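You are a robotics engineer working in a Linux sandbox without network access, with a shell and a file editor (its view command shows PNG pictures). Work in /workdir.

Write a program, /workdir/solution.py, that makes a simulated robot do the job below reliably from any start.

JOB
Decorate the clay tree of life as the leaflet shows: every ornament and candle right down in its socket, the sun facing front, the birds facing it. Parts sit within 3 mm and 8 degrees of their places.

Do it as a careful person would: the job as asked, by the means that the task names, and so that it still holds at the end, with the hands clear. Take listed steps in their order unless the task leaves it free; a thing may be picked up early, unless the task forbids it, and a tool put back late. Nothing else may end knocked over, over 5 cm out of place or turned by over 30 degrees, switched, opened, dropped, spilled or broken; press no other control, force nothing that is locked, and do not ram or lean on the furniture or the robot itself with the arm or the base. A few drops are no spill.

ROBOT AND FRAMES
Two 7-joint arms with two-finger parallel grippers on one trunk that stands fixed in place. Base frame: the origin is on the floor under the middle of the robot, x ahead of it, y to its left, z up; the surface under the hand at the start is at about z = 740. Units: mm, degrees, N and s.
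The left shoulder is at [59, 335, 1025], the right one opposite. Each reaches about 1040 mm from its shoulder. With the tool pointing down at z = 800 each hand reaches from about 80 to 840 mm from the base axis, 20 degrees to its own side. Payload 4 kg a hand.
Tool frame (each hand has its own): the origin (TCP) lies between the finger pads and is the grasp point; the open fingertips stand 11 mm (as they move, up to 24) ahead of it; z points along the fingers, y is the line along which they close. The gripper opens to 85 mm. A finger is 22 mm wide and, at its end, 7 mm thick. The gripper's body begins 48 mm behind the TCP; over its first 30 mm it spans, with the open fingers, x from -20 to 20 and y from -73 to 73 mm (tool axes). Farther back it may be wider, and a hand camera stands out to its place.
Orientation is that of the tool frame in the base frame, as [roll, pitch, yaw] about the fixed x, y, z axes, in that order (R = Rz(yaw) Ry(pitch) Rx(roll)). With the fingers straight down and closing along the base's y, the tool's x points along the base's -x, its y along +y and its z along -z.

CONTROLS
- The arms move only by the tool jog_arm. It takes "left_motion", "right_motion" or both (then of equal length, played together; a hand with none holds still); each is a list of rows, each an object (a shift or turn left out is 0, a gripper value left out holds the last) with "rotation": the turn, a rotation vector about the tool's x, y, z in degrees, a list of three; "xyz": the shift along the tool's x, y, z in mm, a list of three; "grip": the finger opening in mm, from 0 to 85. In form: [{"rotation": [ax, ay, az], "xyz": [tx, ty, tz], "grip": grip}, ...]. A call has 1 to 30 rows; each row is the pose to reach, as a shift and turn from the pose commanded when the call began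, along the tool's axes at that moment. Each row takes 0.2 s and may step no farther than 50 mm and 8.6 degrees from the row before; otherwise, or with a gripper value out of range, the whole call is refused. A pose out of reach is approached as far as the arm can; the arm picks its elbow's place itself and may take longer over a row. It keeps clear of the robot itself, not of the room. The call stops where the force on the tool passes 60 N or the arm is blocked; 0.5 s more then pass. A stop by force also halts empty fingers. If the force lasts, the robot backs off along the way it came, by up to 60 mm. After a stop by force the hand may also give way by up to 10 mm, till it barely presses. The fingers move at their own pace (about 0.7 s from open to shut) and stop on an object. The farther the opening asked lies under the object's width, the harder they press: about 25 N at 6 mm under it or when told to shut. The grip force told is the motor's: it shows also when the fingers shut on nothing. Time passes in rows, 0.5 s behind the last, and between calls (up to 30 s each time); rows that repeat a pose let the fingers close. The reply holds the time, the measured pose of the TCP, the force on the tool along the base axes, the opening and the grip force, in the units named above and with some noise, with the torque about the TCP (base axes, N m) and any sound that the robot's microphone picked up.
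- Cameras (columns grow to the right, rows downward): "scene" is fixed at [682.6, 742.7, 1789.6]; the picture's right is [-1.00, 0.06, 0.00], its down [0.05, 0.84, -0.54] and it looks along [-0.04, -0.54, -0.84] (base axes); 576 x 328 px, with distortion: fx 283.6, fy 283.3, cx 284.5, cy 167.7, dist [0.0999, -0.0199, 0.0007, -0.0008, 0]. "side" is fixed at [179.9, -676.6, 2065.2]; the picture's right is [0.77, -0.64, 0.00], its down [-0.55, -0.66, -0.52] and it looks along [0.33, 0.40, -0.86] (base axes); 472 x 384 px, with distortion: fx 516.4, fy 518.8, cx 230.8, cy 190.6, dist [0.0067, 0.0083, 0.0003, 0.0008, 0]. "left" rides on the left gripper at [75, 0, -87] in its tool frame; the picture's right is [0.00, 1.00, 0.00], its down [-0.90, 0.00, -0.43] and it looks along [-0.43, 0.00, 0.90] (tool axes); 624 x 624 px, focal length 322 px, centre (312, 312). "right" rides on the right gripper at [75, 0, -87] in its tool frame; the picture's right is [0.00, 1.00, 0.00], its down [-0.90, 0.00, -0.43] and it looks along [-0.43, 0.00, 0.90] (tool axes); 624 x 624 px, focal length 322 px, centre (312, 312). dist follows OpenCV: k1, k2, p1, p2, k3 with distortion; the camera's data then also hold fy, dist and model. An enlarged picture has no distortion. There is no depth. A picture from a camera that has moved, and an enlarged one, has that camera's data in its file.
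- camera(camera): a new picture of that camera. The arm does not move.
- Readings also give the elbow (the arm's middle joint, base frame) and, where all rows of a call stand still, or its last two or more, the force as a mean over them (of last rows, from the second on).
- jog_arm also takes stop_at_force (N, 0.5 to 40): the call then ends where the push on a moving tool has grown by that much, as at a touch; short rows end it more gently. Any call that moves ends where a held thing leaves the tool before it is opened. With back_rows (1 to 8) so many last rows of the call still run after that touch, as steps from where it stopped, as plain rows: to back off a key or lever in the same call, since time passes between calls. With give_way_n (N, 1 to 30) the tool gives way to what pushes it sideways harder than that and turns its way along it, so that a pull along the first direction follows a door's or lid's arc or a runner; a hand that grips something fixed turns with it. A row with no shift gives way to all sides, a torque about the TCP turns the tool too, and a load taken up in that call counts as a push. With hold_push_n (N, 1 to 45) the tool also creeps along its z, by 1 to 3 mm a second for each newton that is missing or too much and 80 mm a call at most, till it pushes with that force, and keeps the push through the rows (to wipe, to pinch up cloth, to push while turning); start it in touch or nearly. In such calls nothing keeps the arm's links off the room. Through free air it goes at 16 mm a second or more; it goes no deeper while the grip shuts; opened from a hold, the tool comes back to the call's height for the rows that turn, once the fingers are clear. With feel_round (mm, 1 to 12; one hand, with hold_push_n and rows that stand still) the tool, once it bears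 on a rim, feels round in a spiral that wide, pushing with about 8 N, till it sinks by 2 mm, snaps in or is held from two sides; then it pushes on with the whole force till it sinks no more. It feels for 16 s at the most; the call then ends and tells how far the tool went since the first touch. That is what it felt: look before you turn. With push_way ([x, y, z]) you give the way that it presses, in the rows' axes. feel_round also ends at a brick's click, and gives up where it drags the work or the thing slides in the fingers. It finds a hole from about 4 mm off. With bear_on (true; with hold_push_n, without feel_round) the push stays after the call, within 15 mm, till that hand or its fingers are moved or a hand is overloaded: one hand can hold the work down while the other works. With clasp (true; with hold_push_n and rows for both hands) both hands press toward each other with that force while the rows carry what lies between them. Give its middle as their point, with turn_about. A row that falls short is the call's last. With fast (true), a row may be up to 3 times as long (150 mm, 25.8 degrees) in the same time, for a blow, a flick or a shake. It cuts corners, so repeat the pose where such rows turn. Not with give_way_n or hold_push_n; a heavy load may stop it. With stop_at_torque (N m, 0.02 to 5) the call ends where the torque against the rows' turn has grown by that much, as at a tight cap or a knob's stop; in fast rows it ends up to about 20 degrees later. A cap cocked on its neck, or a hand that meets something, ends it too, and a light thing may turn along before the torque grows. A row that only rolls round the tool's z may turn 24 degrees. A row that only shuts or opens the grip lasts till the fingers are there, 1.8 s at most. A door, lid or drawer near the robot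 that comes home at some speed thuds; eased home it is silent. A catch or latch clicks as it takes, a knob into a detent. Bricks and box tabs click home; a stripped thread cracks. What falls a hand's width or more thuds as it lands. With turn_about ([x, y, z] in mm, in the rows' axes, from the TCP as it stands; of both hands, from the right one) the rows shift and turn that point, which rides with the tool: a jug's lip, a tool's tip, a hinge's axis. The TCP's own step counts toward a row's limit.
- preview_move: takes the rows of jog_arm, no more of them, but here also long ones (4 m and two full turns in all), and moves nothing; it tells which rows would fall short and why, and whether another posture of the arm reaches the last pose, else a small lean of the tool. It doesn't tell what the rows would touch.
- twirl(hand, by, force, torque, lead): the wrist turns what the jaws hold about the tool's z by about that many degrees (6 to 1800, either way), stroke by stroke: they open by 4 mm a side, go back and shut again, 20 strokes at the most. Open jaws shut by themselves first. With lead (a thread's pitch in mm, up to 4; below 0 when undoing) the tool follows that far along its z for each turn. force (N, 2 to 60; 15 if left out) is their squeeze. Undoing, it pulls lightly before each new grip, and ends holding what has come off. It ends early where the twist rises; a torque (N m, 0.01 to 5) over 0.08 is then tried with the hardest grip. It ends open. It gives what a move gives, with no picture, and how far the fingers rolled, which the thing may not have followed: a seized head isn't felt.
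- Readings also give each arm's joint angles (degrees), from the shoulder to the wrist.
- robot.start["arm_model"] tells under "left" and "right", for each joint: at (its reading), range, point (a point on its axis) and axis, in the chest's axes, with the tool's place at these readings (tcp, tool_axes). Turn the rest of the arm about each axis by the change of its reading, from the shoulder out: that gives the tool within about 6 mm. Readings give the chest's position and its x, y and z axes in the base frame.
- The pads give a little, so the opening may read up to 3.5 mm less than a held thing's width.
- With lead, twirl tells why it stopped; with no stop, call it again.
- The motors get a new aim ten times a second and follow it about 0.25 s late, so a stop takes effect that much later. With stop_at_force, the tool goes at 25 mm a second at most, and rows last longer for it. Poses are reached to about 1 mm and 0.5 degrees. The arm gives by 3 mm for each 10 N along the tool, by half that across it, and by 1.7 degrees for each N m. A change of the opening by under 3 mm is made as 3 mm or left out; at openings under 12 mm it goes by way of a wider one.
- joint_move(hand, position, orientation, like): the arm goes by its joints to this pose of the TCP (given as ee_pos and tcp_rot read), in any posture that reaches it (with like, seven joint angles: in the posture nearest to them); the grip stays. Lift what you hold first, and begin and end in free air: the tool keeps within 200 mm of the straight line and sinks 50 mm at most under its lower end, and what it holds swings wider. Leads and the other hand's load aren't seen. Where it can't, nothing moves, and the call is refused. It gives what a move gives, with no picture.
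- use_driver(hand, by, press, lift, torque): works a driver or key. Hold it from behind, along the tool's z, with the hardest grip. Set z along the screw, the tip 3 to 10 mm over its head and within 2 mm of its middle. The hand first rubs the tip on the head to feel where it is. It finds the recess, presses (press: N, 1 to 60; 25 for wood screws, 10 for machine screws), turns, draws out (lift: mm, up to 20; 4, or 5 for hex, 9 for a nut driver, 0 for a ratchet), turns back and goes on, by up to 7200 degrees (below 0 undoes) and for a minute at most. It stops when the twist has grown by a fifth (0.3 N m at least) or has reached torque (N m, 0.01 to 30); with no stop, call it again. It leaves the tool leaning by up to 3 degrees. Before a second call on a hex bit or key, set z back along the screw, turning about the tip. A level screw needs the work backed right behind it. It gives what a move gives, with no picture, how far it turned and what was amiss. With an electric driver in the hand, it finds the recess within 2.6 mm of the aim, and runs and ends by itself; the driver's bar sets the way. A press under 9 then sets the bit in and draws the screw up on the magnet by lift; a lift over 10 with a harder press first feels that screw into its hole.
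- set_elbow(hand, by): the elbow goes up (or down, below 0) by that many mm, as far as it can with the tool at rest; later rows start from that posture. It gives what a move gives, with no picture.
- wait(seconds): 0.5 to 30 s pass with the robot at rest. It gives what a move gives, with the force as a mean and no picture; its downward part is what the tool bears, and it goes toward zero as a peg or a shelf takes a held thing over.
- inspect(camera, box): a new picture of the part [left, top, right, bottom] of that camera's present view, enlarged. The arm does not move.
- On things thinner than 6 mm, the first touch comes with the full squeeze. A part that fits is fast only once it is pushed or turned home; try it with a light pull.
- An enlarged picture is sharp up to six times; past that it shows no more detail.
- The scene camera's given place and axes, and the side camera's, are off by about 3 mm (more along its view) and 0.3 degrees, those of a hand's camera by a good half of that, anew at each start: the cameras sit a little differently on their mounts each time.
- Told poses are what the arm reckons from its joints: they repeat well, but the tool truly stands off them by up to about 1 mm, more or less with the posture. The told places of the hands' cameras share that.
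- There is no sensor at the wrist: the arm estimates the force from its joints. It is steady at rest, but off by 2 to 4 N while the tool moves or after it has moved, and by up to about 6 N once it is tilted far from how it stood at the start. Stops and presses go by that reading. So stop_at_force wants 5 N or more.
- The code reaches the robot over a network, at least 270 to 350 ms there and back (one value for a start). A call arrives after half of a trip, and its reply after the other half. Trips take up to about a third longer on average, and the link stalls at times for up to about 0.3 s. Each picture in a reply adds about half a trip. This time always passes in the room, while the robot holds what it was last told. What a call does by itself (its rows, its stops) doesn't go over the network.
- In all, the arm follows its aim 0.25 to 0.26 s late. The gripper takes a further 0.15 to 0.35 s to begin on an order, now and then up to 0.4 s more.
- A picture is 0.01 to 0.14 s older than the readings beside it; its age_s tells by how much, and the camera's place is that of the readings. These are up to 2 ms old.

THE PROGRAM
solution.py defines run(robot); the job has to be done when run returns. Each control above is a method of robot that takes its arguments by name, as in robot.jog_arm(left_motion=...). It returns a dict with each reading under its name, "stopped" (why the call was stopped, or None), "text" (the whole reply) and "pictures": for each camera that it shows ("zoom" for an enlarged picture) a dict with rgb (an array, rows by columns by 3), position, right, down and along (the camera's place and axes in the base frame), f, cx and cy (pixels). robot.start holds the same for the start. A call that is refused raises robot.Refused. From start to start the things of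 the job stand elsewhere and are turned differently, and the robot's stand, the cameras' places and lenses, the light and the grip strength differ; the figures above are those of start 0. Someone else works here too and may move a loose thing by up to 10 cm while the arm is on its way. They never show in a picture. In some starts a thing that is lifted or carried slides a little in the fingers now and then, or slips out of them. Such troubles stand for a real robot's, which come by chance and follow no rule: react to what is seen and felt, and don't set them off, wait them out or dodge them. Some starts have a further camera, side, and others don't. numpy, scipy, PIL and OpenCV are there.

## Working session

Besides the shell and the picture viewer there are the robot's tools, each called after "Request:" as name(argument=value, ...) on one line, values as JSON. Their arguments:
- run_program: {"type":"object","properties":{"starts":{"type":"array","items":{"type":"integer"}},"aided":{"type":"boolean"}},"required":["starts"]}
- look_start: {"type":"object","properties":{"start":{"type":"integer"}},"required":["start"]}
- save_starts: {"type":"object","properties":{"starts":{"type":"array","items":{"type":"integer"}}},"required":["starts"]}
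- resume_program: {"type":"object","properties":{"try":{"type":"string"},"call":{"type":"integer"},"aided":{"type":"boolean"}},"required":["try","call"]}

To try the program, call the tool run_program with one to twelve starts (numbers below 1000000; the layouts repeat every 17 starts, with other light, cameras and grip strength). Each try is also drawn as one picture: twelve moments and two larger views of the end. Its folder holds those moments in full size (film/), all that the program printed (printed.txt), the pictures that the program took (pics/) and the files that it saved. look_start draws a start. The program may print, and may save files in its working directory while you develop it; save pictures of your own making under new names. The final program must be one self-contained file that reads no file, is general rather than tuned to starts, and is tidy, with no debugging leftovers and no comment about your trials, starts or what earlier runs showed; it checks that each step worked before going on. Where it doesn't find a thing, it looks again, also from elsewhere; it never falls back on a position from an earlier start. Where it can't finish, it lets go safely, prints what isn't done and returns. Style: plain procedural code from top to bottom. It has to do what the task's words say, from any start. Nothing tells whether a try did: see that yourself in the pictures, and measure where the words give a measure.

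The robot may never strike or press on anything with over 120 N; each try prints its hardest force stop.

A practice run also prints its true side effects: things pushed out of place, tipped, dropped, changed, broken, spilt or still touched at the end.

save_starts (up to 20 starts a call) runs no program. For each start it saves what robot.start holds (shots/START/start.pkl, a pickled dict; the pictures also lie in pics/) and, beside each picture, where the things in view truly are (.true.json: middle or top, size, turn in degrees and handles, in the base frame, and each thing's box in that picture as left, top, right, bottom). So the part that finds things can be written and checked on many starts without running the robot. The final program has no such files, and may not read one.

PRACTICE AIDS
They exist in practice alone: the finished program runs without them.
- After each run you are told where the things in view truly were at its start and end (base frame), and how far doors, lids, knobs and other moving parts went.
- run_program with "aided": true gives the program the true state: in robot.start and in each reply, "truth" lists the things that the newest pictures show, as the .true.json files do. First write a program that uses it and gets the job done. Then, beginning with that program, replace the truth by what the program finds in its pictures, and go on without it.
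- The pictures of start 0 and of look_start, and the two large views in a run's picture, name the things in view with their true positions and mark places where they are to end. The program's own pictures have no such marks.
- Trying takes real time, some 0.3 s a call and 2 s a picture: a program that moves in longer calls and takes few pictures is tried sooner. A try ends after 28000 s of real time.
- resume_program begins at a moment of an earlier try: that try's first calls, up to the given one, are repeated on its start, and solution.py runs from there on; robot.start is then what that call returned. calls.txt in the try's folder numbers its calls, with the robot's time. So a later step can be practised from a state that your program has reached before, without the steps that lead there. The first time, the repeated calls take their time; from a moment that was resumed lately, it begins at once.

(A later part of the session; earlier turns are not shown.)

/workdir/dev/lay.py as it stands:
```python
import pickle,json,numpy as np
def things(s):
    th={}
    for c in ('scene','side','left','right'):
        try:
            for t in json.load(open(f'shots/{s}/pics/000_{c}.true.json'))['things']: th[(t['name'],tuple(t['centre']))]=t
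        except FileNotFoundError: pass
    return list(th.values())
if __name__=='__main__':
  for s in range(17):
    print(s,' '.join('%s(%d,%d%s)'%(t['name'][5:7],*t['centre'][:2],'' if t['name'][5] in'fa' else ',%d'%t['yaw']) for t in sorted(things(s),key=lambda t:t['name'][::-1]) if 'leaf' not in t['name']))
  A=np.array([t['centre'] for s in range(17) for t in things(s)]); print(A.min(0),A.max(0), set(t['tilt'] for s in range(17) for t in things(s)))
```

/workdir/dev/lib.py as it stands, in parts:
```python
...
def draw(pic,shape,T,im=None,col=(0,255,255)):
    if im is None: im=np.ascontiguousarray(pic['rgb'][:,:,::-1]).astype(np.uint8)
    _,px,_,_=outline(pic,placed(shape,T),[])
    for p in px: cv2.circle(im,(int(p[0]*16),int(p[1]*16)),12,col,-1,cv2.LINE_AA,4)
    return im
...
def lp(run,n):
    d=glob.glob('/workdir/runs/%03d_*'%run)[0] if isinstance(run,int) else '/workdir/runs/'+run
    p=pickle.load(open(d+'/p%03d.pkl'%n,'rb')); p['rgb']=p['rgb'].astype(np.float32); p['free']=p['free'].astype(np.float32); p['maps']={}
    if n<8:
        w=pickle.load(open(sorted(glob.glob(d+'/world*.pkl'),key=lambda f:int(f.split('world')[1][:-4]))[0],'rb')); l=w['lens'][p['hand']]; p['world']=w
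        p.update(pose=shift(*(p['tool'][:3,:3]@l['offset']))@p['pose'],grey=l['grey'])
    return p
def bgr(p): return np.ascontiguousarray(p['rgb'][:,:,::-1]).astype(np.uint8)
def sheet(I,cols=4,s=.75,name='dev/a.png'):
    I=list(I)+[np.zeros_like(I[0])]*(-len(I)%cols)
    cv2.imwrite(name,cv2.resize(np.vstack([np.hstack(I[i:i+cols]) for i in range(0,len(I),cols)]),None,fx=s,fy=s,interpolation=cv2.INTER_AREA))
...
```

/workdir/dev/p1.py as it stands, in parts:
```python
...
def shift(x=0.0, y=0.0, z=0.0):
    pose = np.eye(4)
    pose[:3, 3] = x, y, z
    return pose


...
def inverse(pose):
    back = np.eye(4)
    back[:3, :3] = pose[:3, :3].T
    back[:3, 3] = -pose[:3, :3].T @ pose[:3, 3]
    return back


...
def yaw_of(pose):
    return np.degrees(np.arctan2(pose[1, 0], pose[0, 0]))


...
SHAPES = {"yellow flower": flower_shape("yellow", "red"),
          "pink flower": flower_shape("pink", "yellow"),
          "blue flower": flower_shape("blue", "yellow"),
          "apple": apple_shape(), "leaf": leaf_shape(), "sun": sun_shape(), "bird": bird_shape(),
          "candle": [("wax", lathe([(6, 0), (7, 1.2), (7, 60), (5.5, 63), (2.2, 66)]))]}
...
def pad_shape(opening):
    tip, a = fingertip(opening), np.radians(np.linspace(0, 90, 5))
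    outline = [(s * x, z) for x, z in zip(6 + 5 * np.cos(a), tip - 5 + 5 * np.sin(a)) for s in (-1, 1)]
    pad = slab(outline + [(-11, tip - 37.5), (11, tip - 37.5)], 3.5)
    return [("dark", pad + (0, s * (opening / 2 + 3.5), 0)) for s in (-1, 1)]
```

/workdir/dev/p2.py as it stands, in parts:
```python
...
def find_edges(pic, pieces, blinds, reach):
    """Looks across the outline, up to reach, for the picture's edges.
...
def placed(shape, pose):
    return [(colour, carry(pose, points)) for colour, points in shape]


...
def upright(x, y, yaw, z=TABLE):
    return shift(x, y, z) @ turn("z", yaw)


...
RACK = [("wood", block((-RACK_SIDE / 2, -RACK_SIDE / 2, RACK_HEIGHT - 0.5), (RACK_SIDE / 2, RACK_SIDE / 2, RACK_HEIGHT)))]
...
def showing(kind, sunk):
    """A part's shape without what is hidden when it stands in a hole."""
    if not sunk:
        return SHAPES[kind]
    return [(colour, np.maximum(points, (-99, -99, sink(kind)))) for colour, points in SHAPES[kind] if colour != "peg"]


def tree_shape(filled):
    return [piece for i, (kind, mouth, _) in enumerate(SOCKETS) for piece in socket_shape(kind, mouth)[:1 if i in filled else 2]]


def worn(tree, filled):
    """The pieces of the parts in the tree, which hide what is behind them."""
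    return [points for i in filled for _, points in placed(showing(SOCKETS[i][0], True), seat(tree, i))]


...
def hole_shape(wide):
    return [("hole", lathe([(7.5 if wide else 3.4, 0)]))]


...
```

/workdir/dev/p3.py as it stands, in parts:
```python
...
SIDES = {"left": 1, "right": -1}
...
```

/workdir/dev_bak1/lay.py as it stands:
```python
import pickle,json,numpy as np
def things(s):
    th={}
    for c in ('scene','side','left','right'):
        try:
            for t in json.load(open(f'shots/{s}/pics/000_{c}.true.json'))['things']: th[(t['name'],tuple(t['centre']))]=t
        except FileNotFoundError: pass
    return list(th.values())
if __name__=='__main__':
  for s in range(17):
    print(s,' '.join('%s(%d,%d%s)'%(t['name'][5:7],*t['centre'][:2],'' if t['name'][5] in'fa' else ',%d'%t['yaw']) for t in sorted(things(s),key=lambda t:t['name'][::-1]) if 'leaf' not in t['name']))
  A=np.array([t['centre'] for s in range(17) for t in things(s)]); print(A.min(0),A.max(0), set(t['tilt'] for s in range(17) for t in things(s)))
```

View /workdir/dev/a.png

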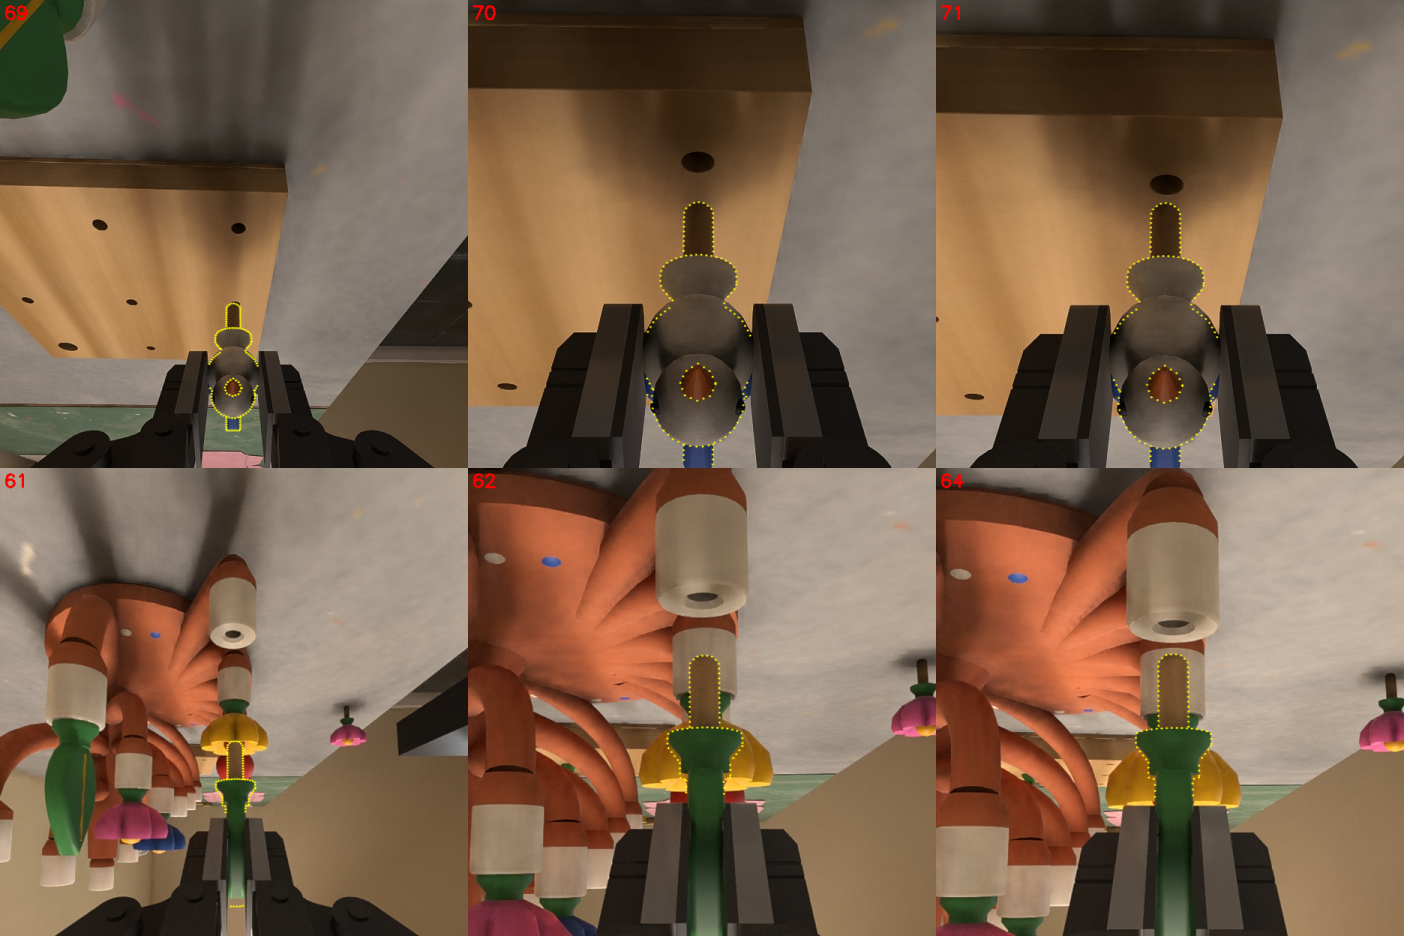

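```bash
cd /workdir; cat > dev/ba.py <<'E'
from lib import *
def rawpic(run,n):
    d='/workdir/runs/'+run; p=pickle.load(open(d+'/p%03d.pkl'%n,'rb')); p['rgb']=p['rgb'].astype(np.float32); p['free']=p['free'].astype(np.float32); p['maps']={}
    w0=pickle.load(open(sorted(glob.glob(d+'/world*.pkl'),key=lambda f:int(f.split('world')[1][:-4]))[0],'rb'))
    l=w0['lens'][p['hand']]; p['grey']=l['grey']; p['told']=p['tool']@l['mount']; p['old']=l['offset']
    if p['world']['tree'] is None: p['world']=w0
    return p
def mv(v):
    T=shift(*v[:3]); T[:3,:3]=Rotation.from_rotvec(v[3:],degrees=True).as_matrix(); return T
def setcam(p,v): # v: in camera-centred tool axes
    c=inverse(p['tool'])@p['told']; o=c[:3,3]
    p['pose']=p['tool']@shift(*o)@mv(v)@shift(*-o)@c
def bundle(pics,tree,pads=1.,zs=.3,per=None,reaches=(4,3,2,1.5,1.2)):
    cam={h:np.zeros(6) for h in SIDES}; tt=np.zeros(6); T0=upright(*tree[:2,3],yaw_of(tree))
    prior=np.r_[[2,2,2,.2,.2,.2]*2,10,10,zs,.02,.02,3]
    for reach in reaches:
        H=np.diag(1/prior**2); x=np.r_[cam['left'],cam['right'],tt]; g=-x/prior**2; T=shift(*T0[:3,3])@mv(tt)@shift(*-T0[:3,3])@T0; res=[]
        for p in pics:
            setcam(p,cam[p['hand']]); w=p['world']; k=0 if p['hand']=='left' else 6; R=p['tool'][:3,:3]; o=p['pose'][:3,3]
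            bl=worn(T,w['filled'])+([pp for _,pp in placed(SHAPES[w['load']['kind']],p['tool']@w['load']['held'])] if w['load'] else [])
            for name,E in (('tree',find_edges(p,placed(tree_shape(w['filled']),T),bl,reach)),('pad',find_edges(p,placed(pad_shape(p['opening']),p['tool']),[],reach) if pads and p['opening']>80 else [])):
                if len(E)<40: continue
                J=np.zeros((len(E),18)); a=E[:,3:6]
                J[:,k:k+3]=-a@R; J[:,k+3:k+6]=-np.radians(np.cross(E[:,:3]-o,a))@R
                if name=='tree': J[:,12:15]=a; J[:,15:]=np.radians(np.cross(E[:,:3]-T[:3,3],a))
                noise=np.hypot(.15,.5*E[:,8]); W=E[:,7]/noise**2*min(1,60/len(E))/(1+(E[:,6]/np.maximum(reach/2,2*noise))**2)**2
                if name=='pad': W=W*pads/4
                # a pose error of its own for each picture
                Jp=J[:,k:k+6]; s=np.array([.4,.4,.4,.03,.03,.03]) if name=='tree' else np.array([.3,.3,.3,.001,.001,.001])
                A=np.linalg.inv(Jp.T*W@Jp+np.diag(1/s**2)); B=J.T*W@Jp
                H+=J.T*W@J-B@A@B.T; g+=J.T@(W*E[:,6])-B@A@(Jp.T@(W*E[:,6]))
                if name=='tree': res.append(A@(Jp.T@(W*E[:,6])))
        d=np.linalg.solve(H,g); cam['left']+=d[:6]; cam['right']+=d[6:12]; tt+=d[12:]
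    return cam,shift(*T0[:3,3])@mv(tt)@shift(*-T0[:3,3])@T0,np.sqrt(np.diag(np.linalg.inv(H))),np.array(res)
if __name__=='__main__':
  for run in sys.argv[1:]:
    N=len(glob.glob(f'runs/{run}/p*.pkl')); P=[rawpic(run,n) for n in range(min(N,90))]
    tr=[t for t in P[3]['truth'] if 'tree' in t['name']][0]; print(run,tr['centre'],tr['yaw'],'old',P[0]['old'],P[5]['old'])
    wide=[p for p in P if p['f']<500]
    for name,pics,kw in (('all',wide,dict(pads=0)),('all+pad',wide,{}),('survey',P[:8],dict(pads=0)),('survey+pad',P[:8],{})):
        cam,T,sd,res=bundle(pics,P[0]['world']['tree'],**kw)
        print('  %-10s'%name,cam['left'],cam['right'],T[:3,3],round(yaw_of(T),2),'sd',sd[:3], 'res',res[:,:3].std(0) if name=='all' else '')
E
python3 dev/ba.py 014_start13 014_start9 014_start1 014_start8
```

```text
014_start13 [617.0, 128.0, 832.0] -78.0 old [ 0.24  0.66 -2.57] [0.44 1.25 1.31]
  all        [ 0.14 -0.1  -2.77 -0.08  0.09 -0.02] [-0.38  0.85  1.4   0.03 -0.13 -0.06] [616.99 127.72 739.85] -78.11 sd [0.18 0.18 0.29] res [0.17 0.23 0.11]
  all+pad    [ 0.15  0.43 -2.64 -0.05  0.09  0.04] [ 0.52  1.26  1.57  0.03 -0.19  0.01] [616.9  127.84 739.69] -78.18 sd [0.1  0.11 0.1 ] res 
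  survey     [-0.22  0.13 -2.82 -0.04  0.11  0.04] [-0.31  0.8   1.44  0.04 -0.08 -0.02] [617.13 127.65 739.97] -78.21 sd [0.9  0.97 0.42] res 
  survey+pad [ 0.1   0.65 -2.8  -0.04  0.12  0.06] [ 0.57  1.28  1.52  0.01 -0.13  0.01] [616.64 128.12 739.93] -78.23 sd [0.19 0.23 0.19] res 
014_start9 [535.0, 125.0, 832.0] -90.0 old [-2.14 -1.6   1.45] [-2.76 -0.34  2.59]
  all        [-1.69 -0.92  0.74 -0.16 -0.09  0.05] [-1.56  0.23  3.23  0.22 -0.04  0.17] [534.76 125.59 739.89] -90.08 sd [0.22 0.21 0.27] res [0.21 0.2  0.19]
  all+pad    [-1.92 -1.52  1.   -0.14 -0.07  0.03] [-2.48  0.23  2.72  0.27  0.03  0.1 ] [534.98 125.33 740.17] -90.05 sd [0.11 0.12 0.11] res 
  survey     [-1.98 -0.54  0.37 -0.16 -0.08 -0.  ] [-2.04 -0.49  2.6   0.19  0.07  0.12] [535.06 125.53 740.05] -90.02 sd [0.76 0.87 0.41] res 
  survey+pad [-2.03 -1.71  1.25 -0.15 -0.06 -0.02] [-2.79  0.35  2.5   0.35  0.12  0.13] [535.28 124.79 739.9 ] -90.01 sd [0.21 0.21 0.19] res 
014_start1 [657.0, 142.0, 832.0] 107.0 old [-0.42 -0.46  0.4 ] [-0.03 -1.41  0.81]
  all        [-0.61 -1.1  -0.18 -0.   -0.   -0.18] [-0.25 -0.88 -0.05  0.17 -0.06  0.34] [657.01 142.01 740.01] 107.07 sd [0.17 0.14 0.27] res [0.22 0.21 0.1 ]
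  all+pad    [-0.46 -0.89  0.5   0.01 -0.   -0.21] [ 0.18 -0.54  1.    0.26 -0.15  0.25] [657.1  142.01 739.4 ] 107.09 sd [0.09 0.1  0.1 ] res 
  survey     [-0.34 -0.3  -0.14  0.07  0.01 -0.22] [-0.68 -1.35  0.45  0.11 -0.06  0.18] [656.79 142.27 740.  ] 107.02 sd [0.75 0.89 0.42] res 
  survey+pad [-0.42 -0.59  0.27  0.08  0.01 -0.19] [ 0.16 -0.81  0.98  0.2  -0.15  0.18] [656.74 142.01 739.82] 106.99 sd [0.19 0.2  0.19] res 
014_start8 [535.0, 25.0, 832.0] -90.0 old [-2.28  1.    0.38] [0.63 2.05 0.01]
  all        [-2.28  0.46  0.14 -0.11  0.07 -0.36] [ 1.99  2.03  0.94 -0.05  0.09 -0.16] [534.35  25.39 740.03] -89.86 sd [0.22 0.22 0.3 ] res [0.37 0.32 0.2 ]
  all+pad    [-2.45  0.34 -0.01 -0.14  0.1  -0.35] [ 0.22  1.71  0.07 -0.16  0.3  -0.07] [534.34  25.68 740.56] -89.87 sd [0.12 0.14 0.12] res 
  survey     [-2.81 -0.4   0.2  -0.04 -0.02 -0.14] [ 2.24  1.83  0.45  0.03  0.23 -0.02] [534.26  24.12 740.01] -90.06 sd [1.31 1.33 0.5 ] res 
  survey+pad [-2.15  0.44  0.55 -0.09 -0.16 -0.25] [-1.36  0.64  1.03 -0.26  0.51 -0.17] [535.26  25.07 739.95] -89.99 sd [0.22 0.25 0.21] res 
```

```bash
cd /workdir; cat > dev/t9.py <<'E'
from lib import *
I=[]
for n in (68,69,70):
    p=lp('014_start13',n); w=p['world']; im=bgr(p)
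    for r in w['racks']: draw(p,RACK,r,im,(255,255,0))
    for h,wide in w['holes']: draw(p,hole_shape(wide),shift(*h),im,(0,255,0))
    for q in w['parts']: draw(p,showing(q['kind'],q['sunk']),q['pose'],im)
    I.append(im); print(p['pose'][:3,3],p['f'],p['centre'],p['tool'][:3,3])
print([ (np.round(h,1)) for h,_ in w['holes']]); print([(r[:3,3],yaw_of(r)) for r in w['racks']])
sheet(I,3,.8)
E
python3 dev/t9.py
```

```text
[ 570.06 -345.14  889.65] 1099.2 [306.4 357.5] [ 573.82 -236.66  856.38]
[484.45 242.13 890.25] 442.1 [312.2 427.4] [484.56 350.89 857.69]
[482.44 238.72 859.06] 944.4 [310.  318.8] [482.79 347.07 825.16]
[array([ 577.5, -119.3,  762. ]), array([624.6, 429.5, 762. ]), array([483.8, 363.4, 761.8]), array([ 647.4, -121.4,  761.9]), array([554.6, 430.4, 762. ]), array([ 507.3, -117.4,  762.1]), array([555.3, 498.3, 761.9]), array([ 575.4, -187.1,  762. ]), array([ 644.5, -188.7,  761.9]), array([624.8, 496.9, 761.9]), array([623.5, 361.4, 761.9]), array([553.7, 362.2, 761.9]), array([484.7, 431.1, 761.9]), array([485.6, 499. , 761.9]), array([ 573.7, -254.7,  762. ]), array([ 503.8, -252.3,  762. ]), array([ 505.6, -185.3,  762. ])]
[(array([556.24, 430.35, 739.93]), np.float64(89.19400961856593)), (array([ 577.01, -187.3 ,  739.98]), np.float64(88.44189059067367))]
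```

View /workdir/dev/a.png

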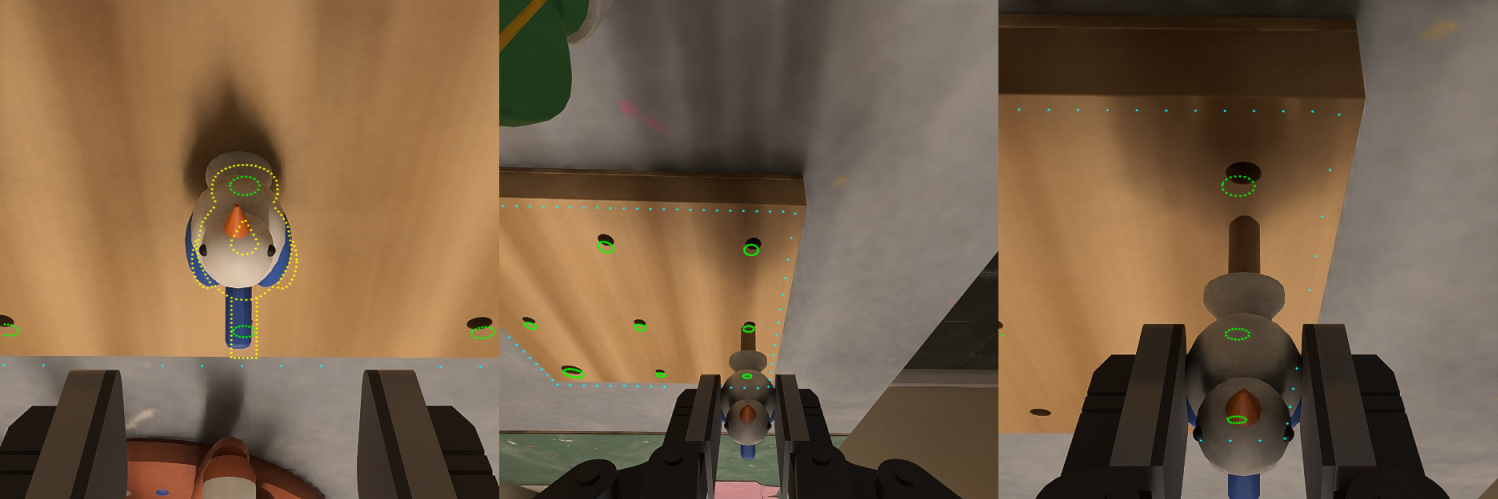

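```bash
cd /workdir; awk '/> take  way\(right apple w28 c41.7/{f=1} f&&n++<62' runs/014_start5/log.txt | grep -v "fit \|look_\|jog 1 " | cut -c1-250; python3 - <<'E'
import pickle,numpy as np
st=pickle.load(open('/workdir/shots/5/start.pkl','rb'))
for h in('left','right'):
    m=st['arm_model'][h]
    for k,v in m.items(): print(h,k,np.round(v,2).tolist())
E
```

```text
 > take  way(right apple w28 c41.7 pick[845.7 -50.8 769.2 -154.2 -28.0 -0.0] to tableT(700.0 -393.9 744.1 y90.0 l73.0))
  travel  right [816.1 -65.1 831.0 -154.2 -28.0 -0.0] 42.50 -> True
    #134 t261 jog 13 [844.3 -47.7 768.9] F [0.4 -0.9 -2.0] w 42.8 gf 0.1 
 take -> True
 > lay_down  [700.0 -369.0 771.9 -89.7 -27.2 0.1]
  travel  right [700.0 -369.0 801.9 -89.7 -27.2 0.1] -> True
    #140 t276 jog 10 [700.1 -368.9 773.2] F [-1.0 1.3 -2.2] w 28.1 gf 30.4 
 lay_down -> True
 > take  way(right apple w28 c4.8 pick[700.0 -349.2 763.2 -270.0 -51.0 0.0] to socket1)
  travel  right [700.0 -294.8 807.2 -270.0 -51.0 0.0] 42.50 -> True
    #148 t295 jog 12 [700.5 -349.5 762.6] F [3.4 1.0 0.9] w 42.0 gf 0.2 
 take -> True
 > set_in_hole  socket1 [565.3 87.7 842.7 -309.9 22.1 -0.2]
  travel  right [565.3 87.7 903.7 -309.9 22.1 -0.2] -> True
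     #158 t316 jog 14 [565.7 88.2 855.0] F [-1.4 -0.1 -2.2] w 27.6 gf 30.7 
     #159 t318 jog 7 [565.8 88.5 845.5] F [0.0 0.3 -1.1] w 27.6 gf 30.9 
  lower_into_hole  right apple -> True
 set_in_hole -> T(636.1 125.9 740.0 y-90.1 l0.1)
 check_seat (pic33) T(636.1 125.9 740.0 y-90.1 l0.1) 1 -> (apple T(571.0 94.1 793.5 y-87.9 l0.6) sunk1 sc0.93, True)
fill -> True
> fill  3
 > take  way(right yellow flower w36 c0.4 pick[743.4 -140.6 790.1 -16.4 21.8 0.1] to socket3)
   !! preview right hand would fall short: row 26, 27 (row 26: joint 6, 7 at its end (1 is at the shoulder); short by 8.0 mm and 7.0 degrees; another posture of the arm reaches the last pose)
   !! preview right hand would fall short: row 27 (row 27: joint 6, 7 at its end (1 is at the shoulder); short by 4.0 mm and 2.0 degrees; another posture of the arm reaches the last pose)
   !! preview right hand would fall short: row 1, 2, 3, 4, 5, 6, 7, 8, 9, 10, 11, 12, 13, 14, 15, 16, 17, 18, 19, 20 (row 1: joint 7 at its end (1 is at the shoulder); short by 6.0 mm and 6.0 degrees; another posture of the arm reaches the last pose)
   !! preview right hand would fall short: row 2, 3, 4, 5, 6, 7, 8, 9, 10, 11, 12, 13, 14, 15, 16, 17, 18, 19, 20, 21, 22, 23 (row 2: joint 7 at its end (1 is at the shoulder); short by 4.0 mm and 6.0 degrees; another posture of the arm reaches the l
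   !! preview right hand would fall short: row 2, 3, 4, 5, 6, 7, 8, 9, 10, 11, 12, 13, 14, 15, 16, 17, 18, 19, 20, 21, 22, 23 (row 2: joint 7 at its end (1 is at the shoulder); short by 8.0 mm and 6.0 degrees; another posture of the arm reaches the l
   !! preview right hand would fall short: row 1, 2, 3, 4, 5, 6, 7, 8, 9, 10, 11, 12, 13, 14, 15, 16, 17, 18, 19, 20, 21 (row 1: joint 7 at its end (1 is at the shoulder); short by 3.0 mm and 3.0 degrees; another posture of the arm reaches the last p
   !! preview right hand would fall short: row 1, 2, 3, 4, 5, 6, 7, 8, 9, 10, 11, 12, 13, 14, 15, 16, 17, 18, 19, 20, 21 (row 1: joint 7 at its end (1 is at the shoulder); short by 4.0 mm and 3.0 degrees; another posture of the arm reaches the last p
   !! preview right hand would fall short: row 2, 3, 4, 5, 6, 7, 8, 9, 10, 11, 12, 13, 14, 15, 16, 17, 18, 19, 20, 21, 22 (row 2: joint 7 at its end (1 is at the shoulder); short by 11.0 mm and 4.0 degrees; another posture of the arm reaches the last
   !! preview right hand would fall short: row 1, 2, 3, 4, 5, 6, 7, 8, 9, 10, 11, 12, 13, 14, 15, 16, 17, 18, 19, 20, 21, 22, 23, 24 (row 1: joint 7 at its end (1 is at the shoulder); short by 23.0 mm and 0.0 degrees; another posture of the arm reach
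   !! preview right hand would fall short: row 1, 2, 3, 4, 5, 6, 7, 8, 9, 10, 11, 12, 13, 14, 15, 16, 17, 18, 19, 20, 21, 22, 23, 24 (row 1: joint 7 at its end (1 is at the shoulder); short by 23.0 mm and 0.0 degrees; another posture of the arm reach
   travel  right [718.5 -133.4 855.1 -16.4 21.8 0.1] 50.50 -> False
  travel  right [718.5 -133.4 855.1 -16.4 21.8 0.1] 50.50 -> False
 take -> False
fill -> False
> survey 
   !! preview right hand would fall short: row 1, 2, 3, 4, 5, 6, 7, 8, 9, 10, 11, 12, 13, 14, 15, 16, 17 (row 1: joint 7 at its end (1 is at the shoulder); short by 24.0 mm and 5.0 degrees; another posture of the arm reaches the last pose)
   !! preview right hand would fall short: row 1, 2, 3, 4, 5, 6, 7, 8, 9, 10, 11, 12, 13, 14, 15, 16, 17, 18, 19, 20, 21, 22, 23 (row 1: joint 7 at its end (1 is at the shoulder); short by 22.0 mm and 0.0 degrees; another posture of the arm reaches t
   !! preview right hand would fall short: row 1, 2, 3, 4, 5, 6, 7, 8, 9, 10, 11, 12, 13, 14, 15, 16, 17, 18, 19, 20, 21, 22, 23, 24, 25 (row 1: joint 7 at its end (1 is at the shoulder); short by 8.0 mm and 0.0 degrees; another posture of the arm re
   !! preview right hand would fall short: row 1, 2, 3, 4, 5, 6, 7, 8, 9, 10, 11, 12, 13, 14, 15, 16, 17, 18, 19, 20, 21, 22, 23, 24 (row 1: joint 7 at its end (1 is at the shoulder); short by 22.0 mm and 0.0 degrees; another posture of the arm reach
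   !! preview right hand would fall short: row 1, 2, 3, 4, 5, 6, 7, 8, 9, 10, 11, 12, 13, 14, 15, 16, 17, 18, 19, 20, 21, 22, 23, 24, 25 (row 1: joint 7 at its end (1 is at the shoulder); short by 22.0 mm and 0.0 degrees; another posture of the arm r
   !! preview right hand would fall short: row 1, 2, 3, 4, 5, 6, 7, 8, 9, 10, 11, 12, 13, 14, 15, 16, 17, 18, 19, 20, 21, 22, 23, 24, 25 (row 1: joint 7 at its end (1 is at the shoulder); short by 8.0 mm and 0.0 degrees; another posture of the arm re
   !! preview right hand would fall short: row 1, 2, 3, 4, 5, 6, 7, 8, 9, 10, 11, 12, 13, 14, 15, 16, 17, 18, 19, 20, 21, 22, 23, 24, 25, 26 (row 1: joint 7 at its end (1 is at the shoulder); short by 22.0 mm and 0.0 degrees; another posture of the a
   !! preview right hand would fall short: row 1, 2, 3, 4, 5, 6, 7, 8, 9, 10, 11, 12, 13, 14, 15, 16, 17, 18, 19, 20, 21, 22, 23, 24, 25 (row 1: joint 7 at its end (1 is at the shoulder); short by 22.0 mm and 0.0 degrees; another posture of the arm r
 travel  right [410.0 -470.0 1070.0 -33.1 10.0 0.0] -> False
   #184 t340 jog 9 [650.4 -56.0 924.3] F [-0.1 -0.3 -2.3] w 51.1 gf 0.1  right hand out of reach, approached as far as the arm can: row 2 (row 2: joint 7 at its end (1 is at the shoulder); short by 6.0 mm and 0.0 degrees)
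   #185 t341 jog 20 [645.1 -64.8 925.6] F [0.8 1.1 0.0] w 51.1 gf 0.1  right hand out of reach, approached as far as the arm can: row 2 (row 2: joint 7 at its end (1 is at the shoulder); short by 12.0 mm and 3.0 degrees)
left at [-10.44, 10.17, -35.15, 88.62, 5.86, 83.1, 155.02]
left range [[-175.0, 175.0], [-126.0, 126.0], [-175.0, 175.0], [2.0, 145.0], [-175.0, 175.0], [-117.0, 117.0], [-175.0, 175.0]]
left point [[60.0, 330.0, -128.4], [59.0, 335.3, 0.0], [94.4, 348.3, 207.1], [128.3, 349.2, 414.8], [313.2, 256.0, 390.3], [408.5, 211.4, 377.5], [408.3, 211.2, 210.0]]
left axis [[0.0, 0.0, -1.0], [-0.18, 0.98, 0.0], [0.17, 0.03, 0.98], [0.41, 0.91, -0.1], [0.9, -0.42, -0.12], [0.42, 0.91, -0.0], [-0.0, -0.0, -1.0]]Traceback (most recent call last):
  File "<stdin>", line 5, in <module>
    return _wrapfunc(a, 'round', decimals=decimals, out=out)
    return _wrapit(obj, method, *args, **kwds)
    result = getattr(arr, method)(*args, **kwds)
numpy._core._exceptions._UFuncOutputCastingError: Cannot cast ufunc 'multiply' output from dtype('float64') to dtype('bool') with casting rule 'same_kind'
```

```bash
cd /workdir && ls && ls dev && wc -l dev/p*.py && cat dev/p1.py
```

```text
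dev
dev_bak1
log.txt
pics
runs
shots
solution.py
start0
a.png
b.png
ba.py
base.py
build.sh
c_apple.png
c_bird.png
c_candle.png
c_flower.png
c_sun.png
cal.py
cal2.py
col.py
crops.pkl
foot.py
lay.py
leaflet.png
lg.sh
lib.py
m0.png
m1.png
mont.py
ov.py
p1.py
p2.py
p3.py
p4.py
rect.py
t1.py
t2.py
t3.py
t4.py
t5.py
t6.py
t7.py
t8.py
t9.py
tri.py
v.py
v2.py
v3.py
v4.py
w1.pkl
w13.pkl
w3.pkl
w5.pkl
w7.pkl
w9.pkl
  174 dev/p1.py
  505 dev/p2.py
  288 dev/p3.py
  404 dev/p4.py
 1371 total
"""Decorates the clay tree of life, row by row, as its leaflet shows.

Lengths are in mm and angles in degrees. A pose is a 4 x 4 matrix. A part's frame has its
origin at the tip of its peg and z along the peg; the tree's frame has its origin under the
middle of its foot, x along the rows and y toward its back.
"""
import cv2
import numpy as np
from scipy import ndimage, optimize
from scipy.spatial.transform import Rotation

TABLE = 740.0
RACK_HEIGHT = 22.0
RACK_SIDE = 180.0
PEG = 16.0


# ---------------------------------------------------------------- poses

def shift(x=0.0, y=0.0, z=0.0):
    pose = np.eye(4)
    pose[:3, 3] = x, y, z
    return pose


def turn(axis, degrees):
    i, j = {"x": (1, 2), "y": (2, 0), "z": (0, 1)}[axis]
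    c, s = np.cos(np.radians(degrees)), np.sin(np.radians(degrees))
    pose = np.eye(4)
    pose[i, i], pose[i, j], pose[j, i], pose[j, j] = c, -s, s, c
    return pose


def inverse(pose):
    back = np.eye(4)
    back[:3, :3] = pose[:3, :3].T
    back[:3, 3] = -pose[:3, :3].T @ pose[:3, 3]
    return back


def carry(pose, points):
    return np.asarray(points, float) @ pose[:3, :3].T + pose[:3, 3]


def wrap(degrees, period=360.0):
    return (degrees + period / 2) % period - period / 2


def yaw_of(pose):
    return np.degrees(np.arctan2(pose[1, 0], pose[0, 0]))


def lean_of(pose):
    return np.degrees(np.arccos(np.clip(pose[2, 2], -1, 1)))


# ---------------------------------------------------------------- shapes
# A shape is a list of convex pieces, each a colour and its corner points.

def lathe(profile, sides=20):
    a = np.arange(sides) * 2 * np.pi / sides
    return np.vstack([np.c_[r * np.cos(a), r * np.sin(a), np.full(sides, z)] for r, z in profile])


def egg(half_axes, sides=16):
    a = np.linspace(0, np.pi, sides // 2 + 3)
    return lathe(zip(np.sin(a), np.cos(a)), sides) * half_axes


def block(low, high):
    return np.array([(x, y, z) for x in (low[0], high[0]) for y in (low[1], high[1]) for z in (low[2], high[2])], float)


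def slab(outline, half):
    return np.array([(x, y, z) for x, z in outline for y in (-half, half)], float)


def stalk(colour):
    return [("peg", lathe([(2, 0), (3, 1.2), (3, PEG)])),
            (colour, lathe([(7.5, PEG), (7.5, 18.2), (5, 21.5)])),
            (colour, lathe([(5, 21.5), (5, 24.5)]))]


def flower_shape(colour, heart):
    profile = ((6.1, 23.5), (12.6, 26.5), (16.1, 30.0), (18.8, 34.0), (19.4, 38.0), (18.4, 42.1))
    petal = np.vstack([lathe([(0.36 * r, z)], 14) + (0, 0.64 * r, 0) for r, z in profile])
    return (stalk("green") + [(colour, carry(turn("z", a), petal)) for a in range(0, 360, 60)]
            + [(heart, lathe([(6.1, 39.3), (5.3, 42.4), (3, 44.6), (0, 45.4)]))])


def apple_shape():
    a = np.radians(np.linspace(-66, 66, 9))
    return stalk("green") + [("red", lathe(zip(14.5 * np.cos(a), 35.4 + 13.5 * np.sin(a)), 24))]


def leaf_shape():
    edge = ((5, 23), (9.3, 27.5), (11.5, 33), (12, 38), (10.9, 43.5), (8, 49.5), (4.3, 55.5), (0.5, 61))
    rim = [(s * x, z) for x, z in edge for s in (-1, 1)]
    face = [(np.sign(x) * max(abs(x) - 1.5, 0), min(z, 59.5)) for x, z in rim]
    return stalk("green") + [("green", np.vstack([slab(rim, 2.0), slab(face, 3.5)]))]


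def sun_shape():
    triangle = slab([(21.6 * np.cos(a), 21.6 * np.sin(a)) for a in np.radians([90, 210, 330])], 3.5)
    dome = lathe([(13.6, 3.5), (9, 5.8), (4, 6.3)])
    return (stalk("green") + [("orange", carry(shift(z=43) @ turn("y", a), triangle)) for a in (0, 30, 60, 90)]
            + [("yellow", carry(shift(z=43) @ turn("x", a), dome)) for a in (-90, 90)])


def bird_shape():
    body = shift(-0.2, 0, 33.4) @ turn("y", -15)
    return (stalk("white")
            + [("white", carry(body, egg((18.8, 10.4, 9.9)))),
               ("white", egg((7.4, 7.4, 7.4)) + (13.2, 0, 46.2)),
               ("orange", carry(shift(20, 0, 46.3) @ turn("y", 90), lathe([(2.7, 0), (0.2, 7.4)], 8))),
               ("blue", slab([(-17.9, 33.4), (-13.1, 38.1), (-22.1, 48.8), (-28.1, 43)], 2.9))]
            + [("blue", egg((8.4, 3.2, 4.6)) + (-3.6, y, 34.5)) for y in (-8.4, 8.4)])


SHAPES = {"yellow flower": flower_shape("yellow", "red"),
          "pink flower": flower_shape("pink", "yellow"),
          "blue flower": flower_shape("blue", "yellow"),
          "apple": apple_shape(), "leaf": leaf_shape(), "sun": sun_shape(), "bird": bird_shape(),
          "candle": [("wax", lathe([(6, 0), (7, 1.2), (7, 60), (5.5, 63), (2.2, 66)]))]}


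# The leaflet's steps in their order: the front, the middle and the back row. Each entry is
# the part, the socket's mouth in the tree's frame, and the part's turn there.
STEPS = [[(kind, (side * x, y, z), 180.0 if kind == "bird" and side > 0 else 0.0)
          for kind, x, z in row for side in ((-1, 1) if x else (1,))]
         for y, row in ((-65, (("apple", 32, 70), ("yellow flower", 94, 65), ("leaf", 154, 60))),
                        (-10, (("blue flower", 34, 125), ("pink flower", 100, 115), ("leaf", 166, 100))),
                        (45, (("sun", 0, 185), ("bird", 68, 170), ("candle", 136, 150))))]
SOCKETS = [socket for step in STEPS for socket in step]


def socket_shape(kind, mouth):
    radius, bore, height = (12.5, 7.2, 22.3) if kind == "candle" else (9.5, 3.2, 18.2)
    return [("white", lathe([(radius, -height), (radius, -0.75), (radius - 0.75, 0)], 24) + mouth),
            ("hole", lathe([(bore, -1.25)]) + mouth)]


def branch(mouth):
    """Points along the middle of the branch that ends under this socket."""
    x, y, z = mouth
    root = (0, 45, z - 45 - 0.22 * abs(x)) if y > -30 else (0, 0, 14)
    t = np.linspace(0, 1, 16)[:, None]
    return (1 - t) ** 2 * root + 2 * t * (1 - t) * (x, y, root[2]) + t ** 2 * (x, y, z - 22)


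def fingertip(opening):
    """How far the fingertips stand ahead of the TCP; the fingers swing on links."""
    return np.sqrt(57.15 ** 2 - (opening / 2 - 5.6) ** 2) - 32.55


def finger_boxes(opening):
    """One finger with its links in the tool's frame, as boxes: low corner, high corner, rounding."""
    tip, y = fingertip(opening), opening / 2
    knuckle, elbow = np.array([y + 25, tip - 50]), np.array([min(57 + 0.12 * opening, 63), -64 - 0.28 * opening])
    links = [(7.5, point) for point in np.linspace(knuckle, elbow, 6)] + [(3, elbow - (12, 10))]
    links += [(13, point) for point in np.linspace((y + 9, tip - 46), (13, -77), 5)[:3]]
    return [((-7.5, y + 1, tip - 37), (7.5, y + 6, tip - 1), 1.0),
            ((-10, y + 1, tip - 37), (10, y + 6, tip - 4), 1.0),
            ((-7.5, y + 7, tip - 42), (7.5, y + 14, tip - 6.5), 0.0),
            ((-11, y + 3, tip - 54), (11, y + 23, tip - 45), 3.0)] + [((-x, *point), (x, *point), 7.0) for x, point in links]


def pad_shape(opening):
    tip, a = fingertip(opening), np.radians(np.linspace(0, 90, 5))
    outline = [(s * x, z) for x, z in zip(6 + 5 * np.cos(a), tip - 5 + 5 * np.sin(a)) for s in (-1, 1)]
    pad = slab(outline + [(-11, tip - 37.5), (11, tip - 37.5)], 3.5)
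    return [("dark", pad + (0, s * (opening / 2 + 3.5), 0)) for s in (-1, 1)]
```

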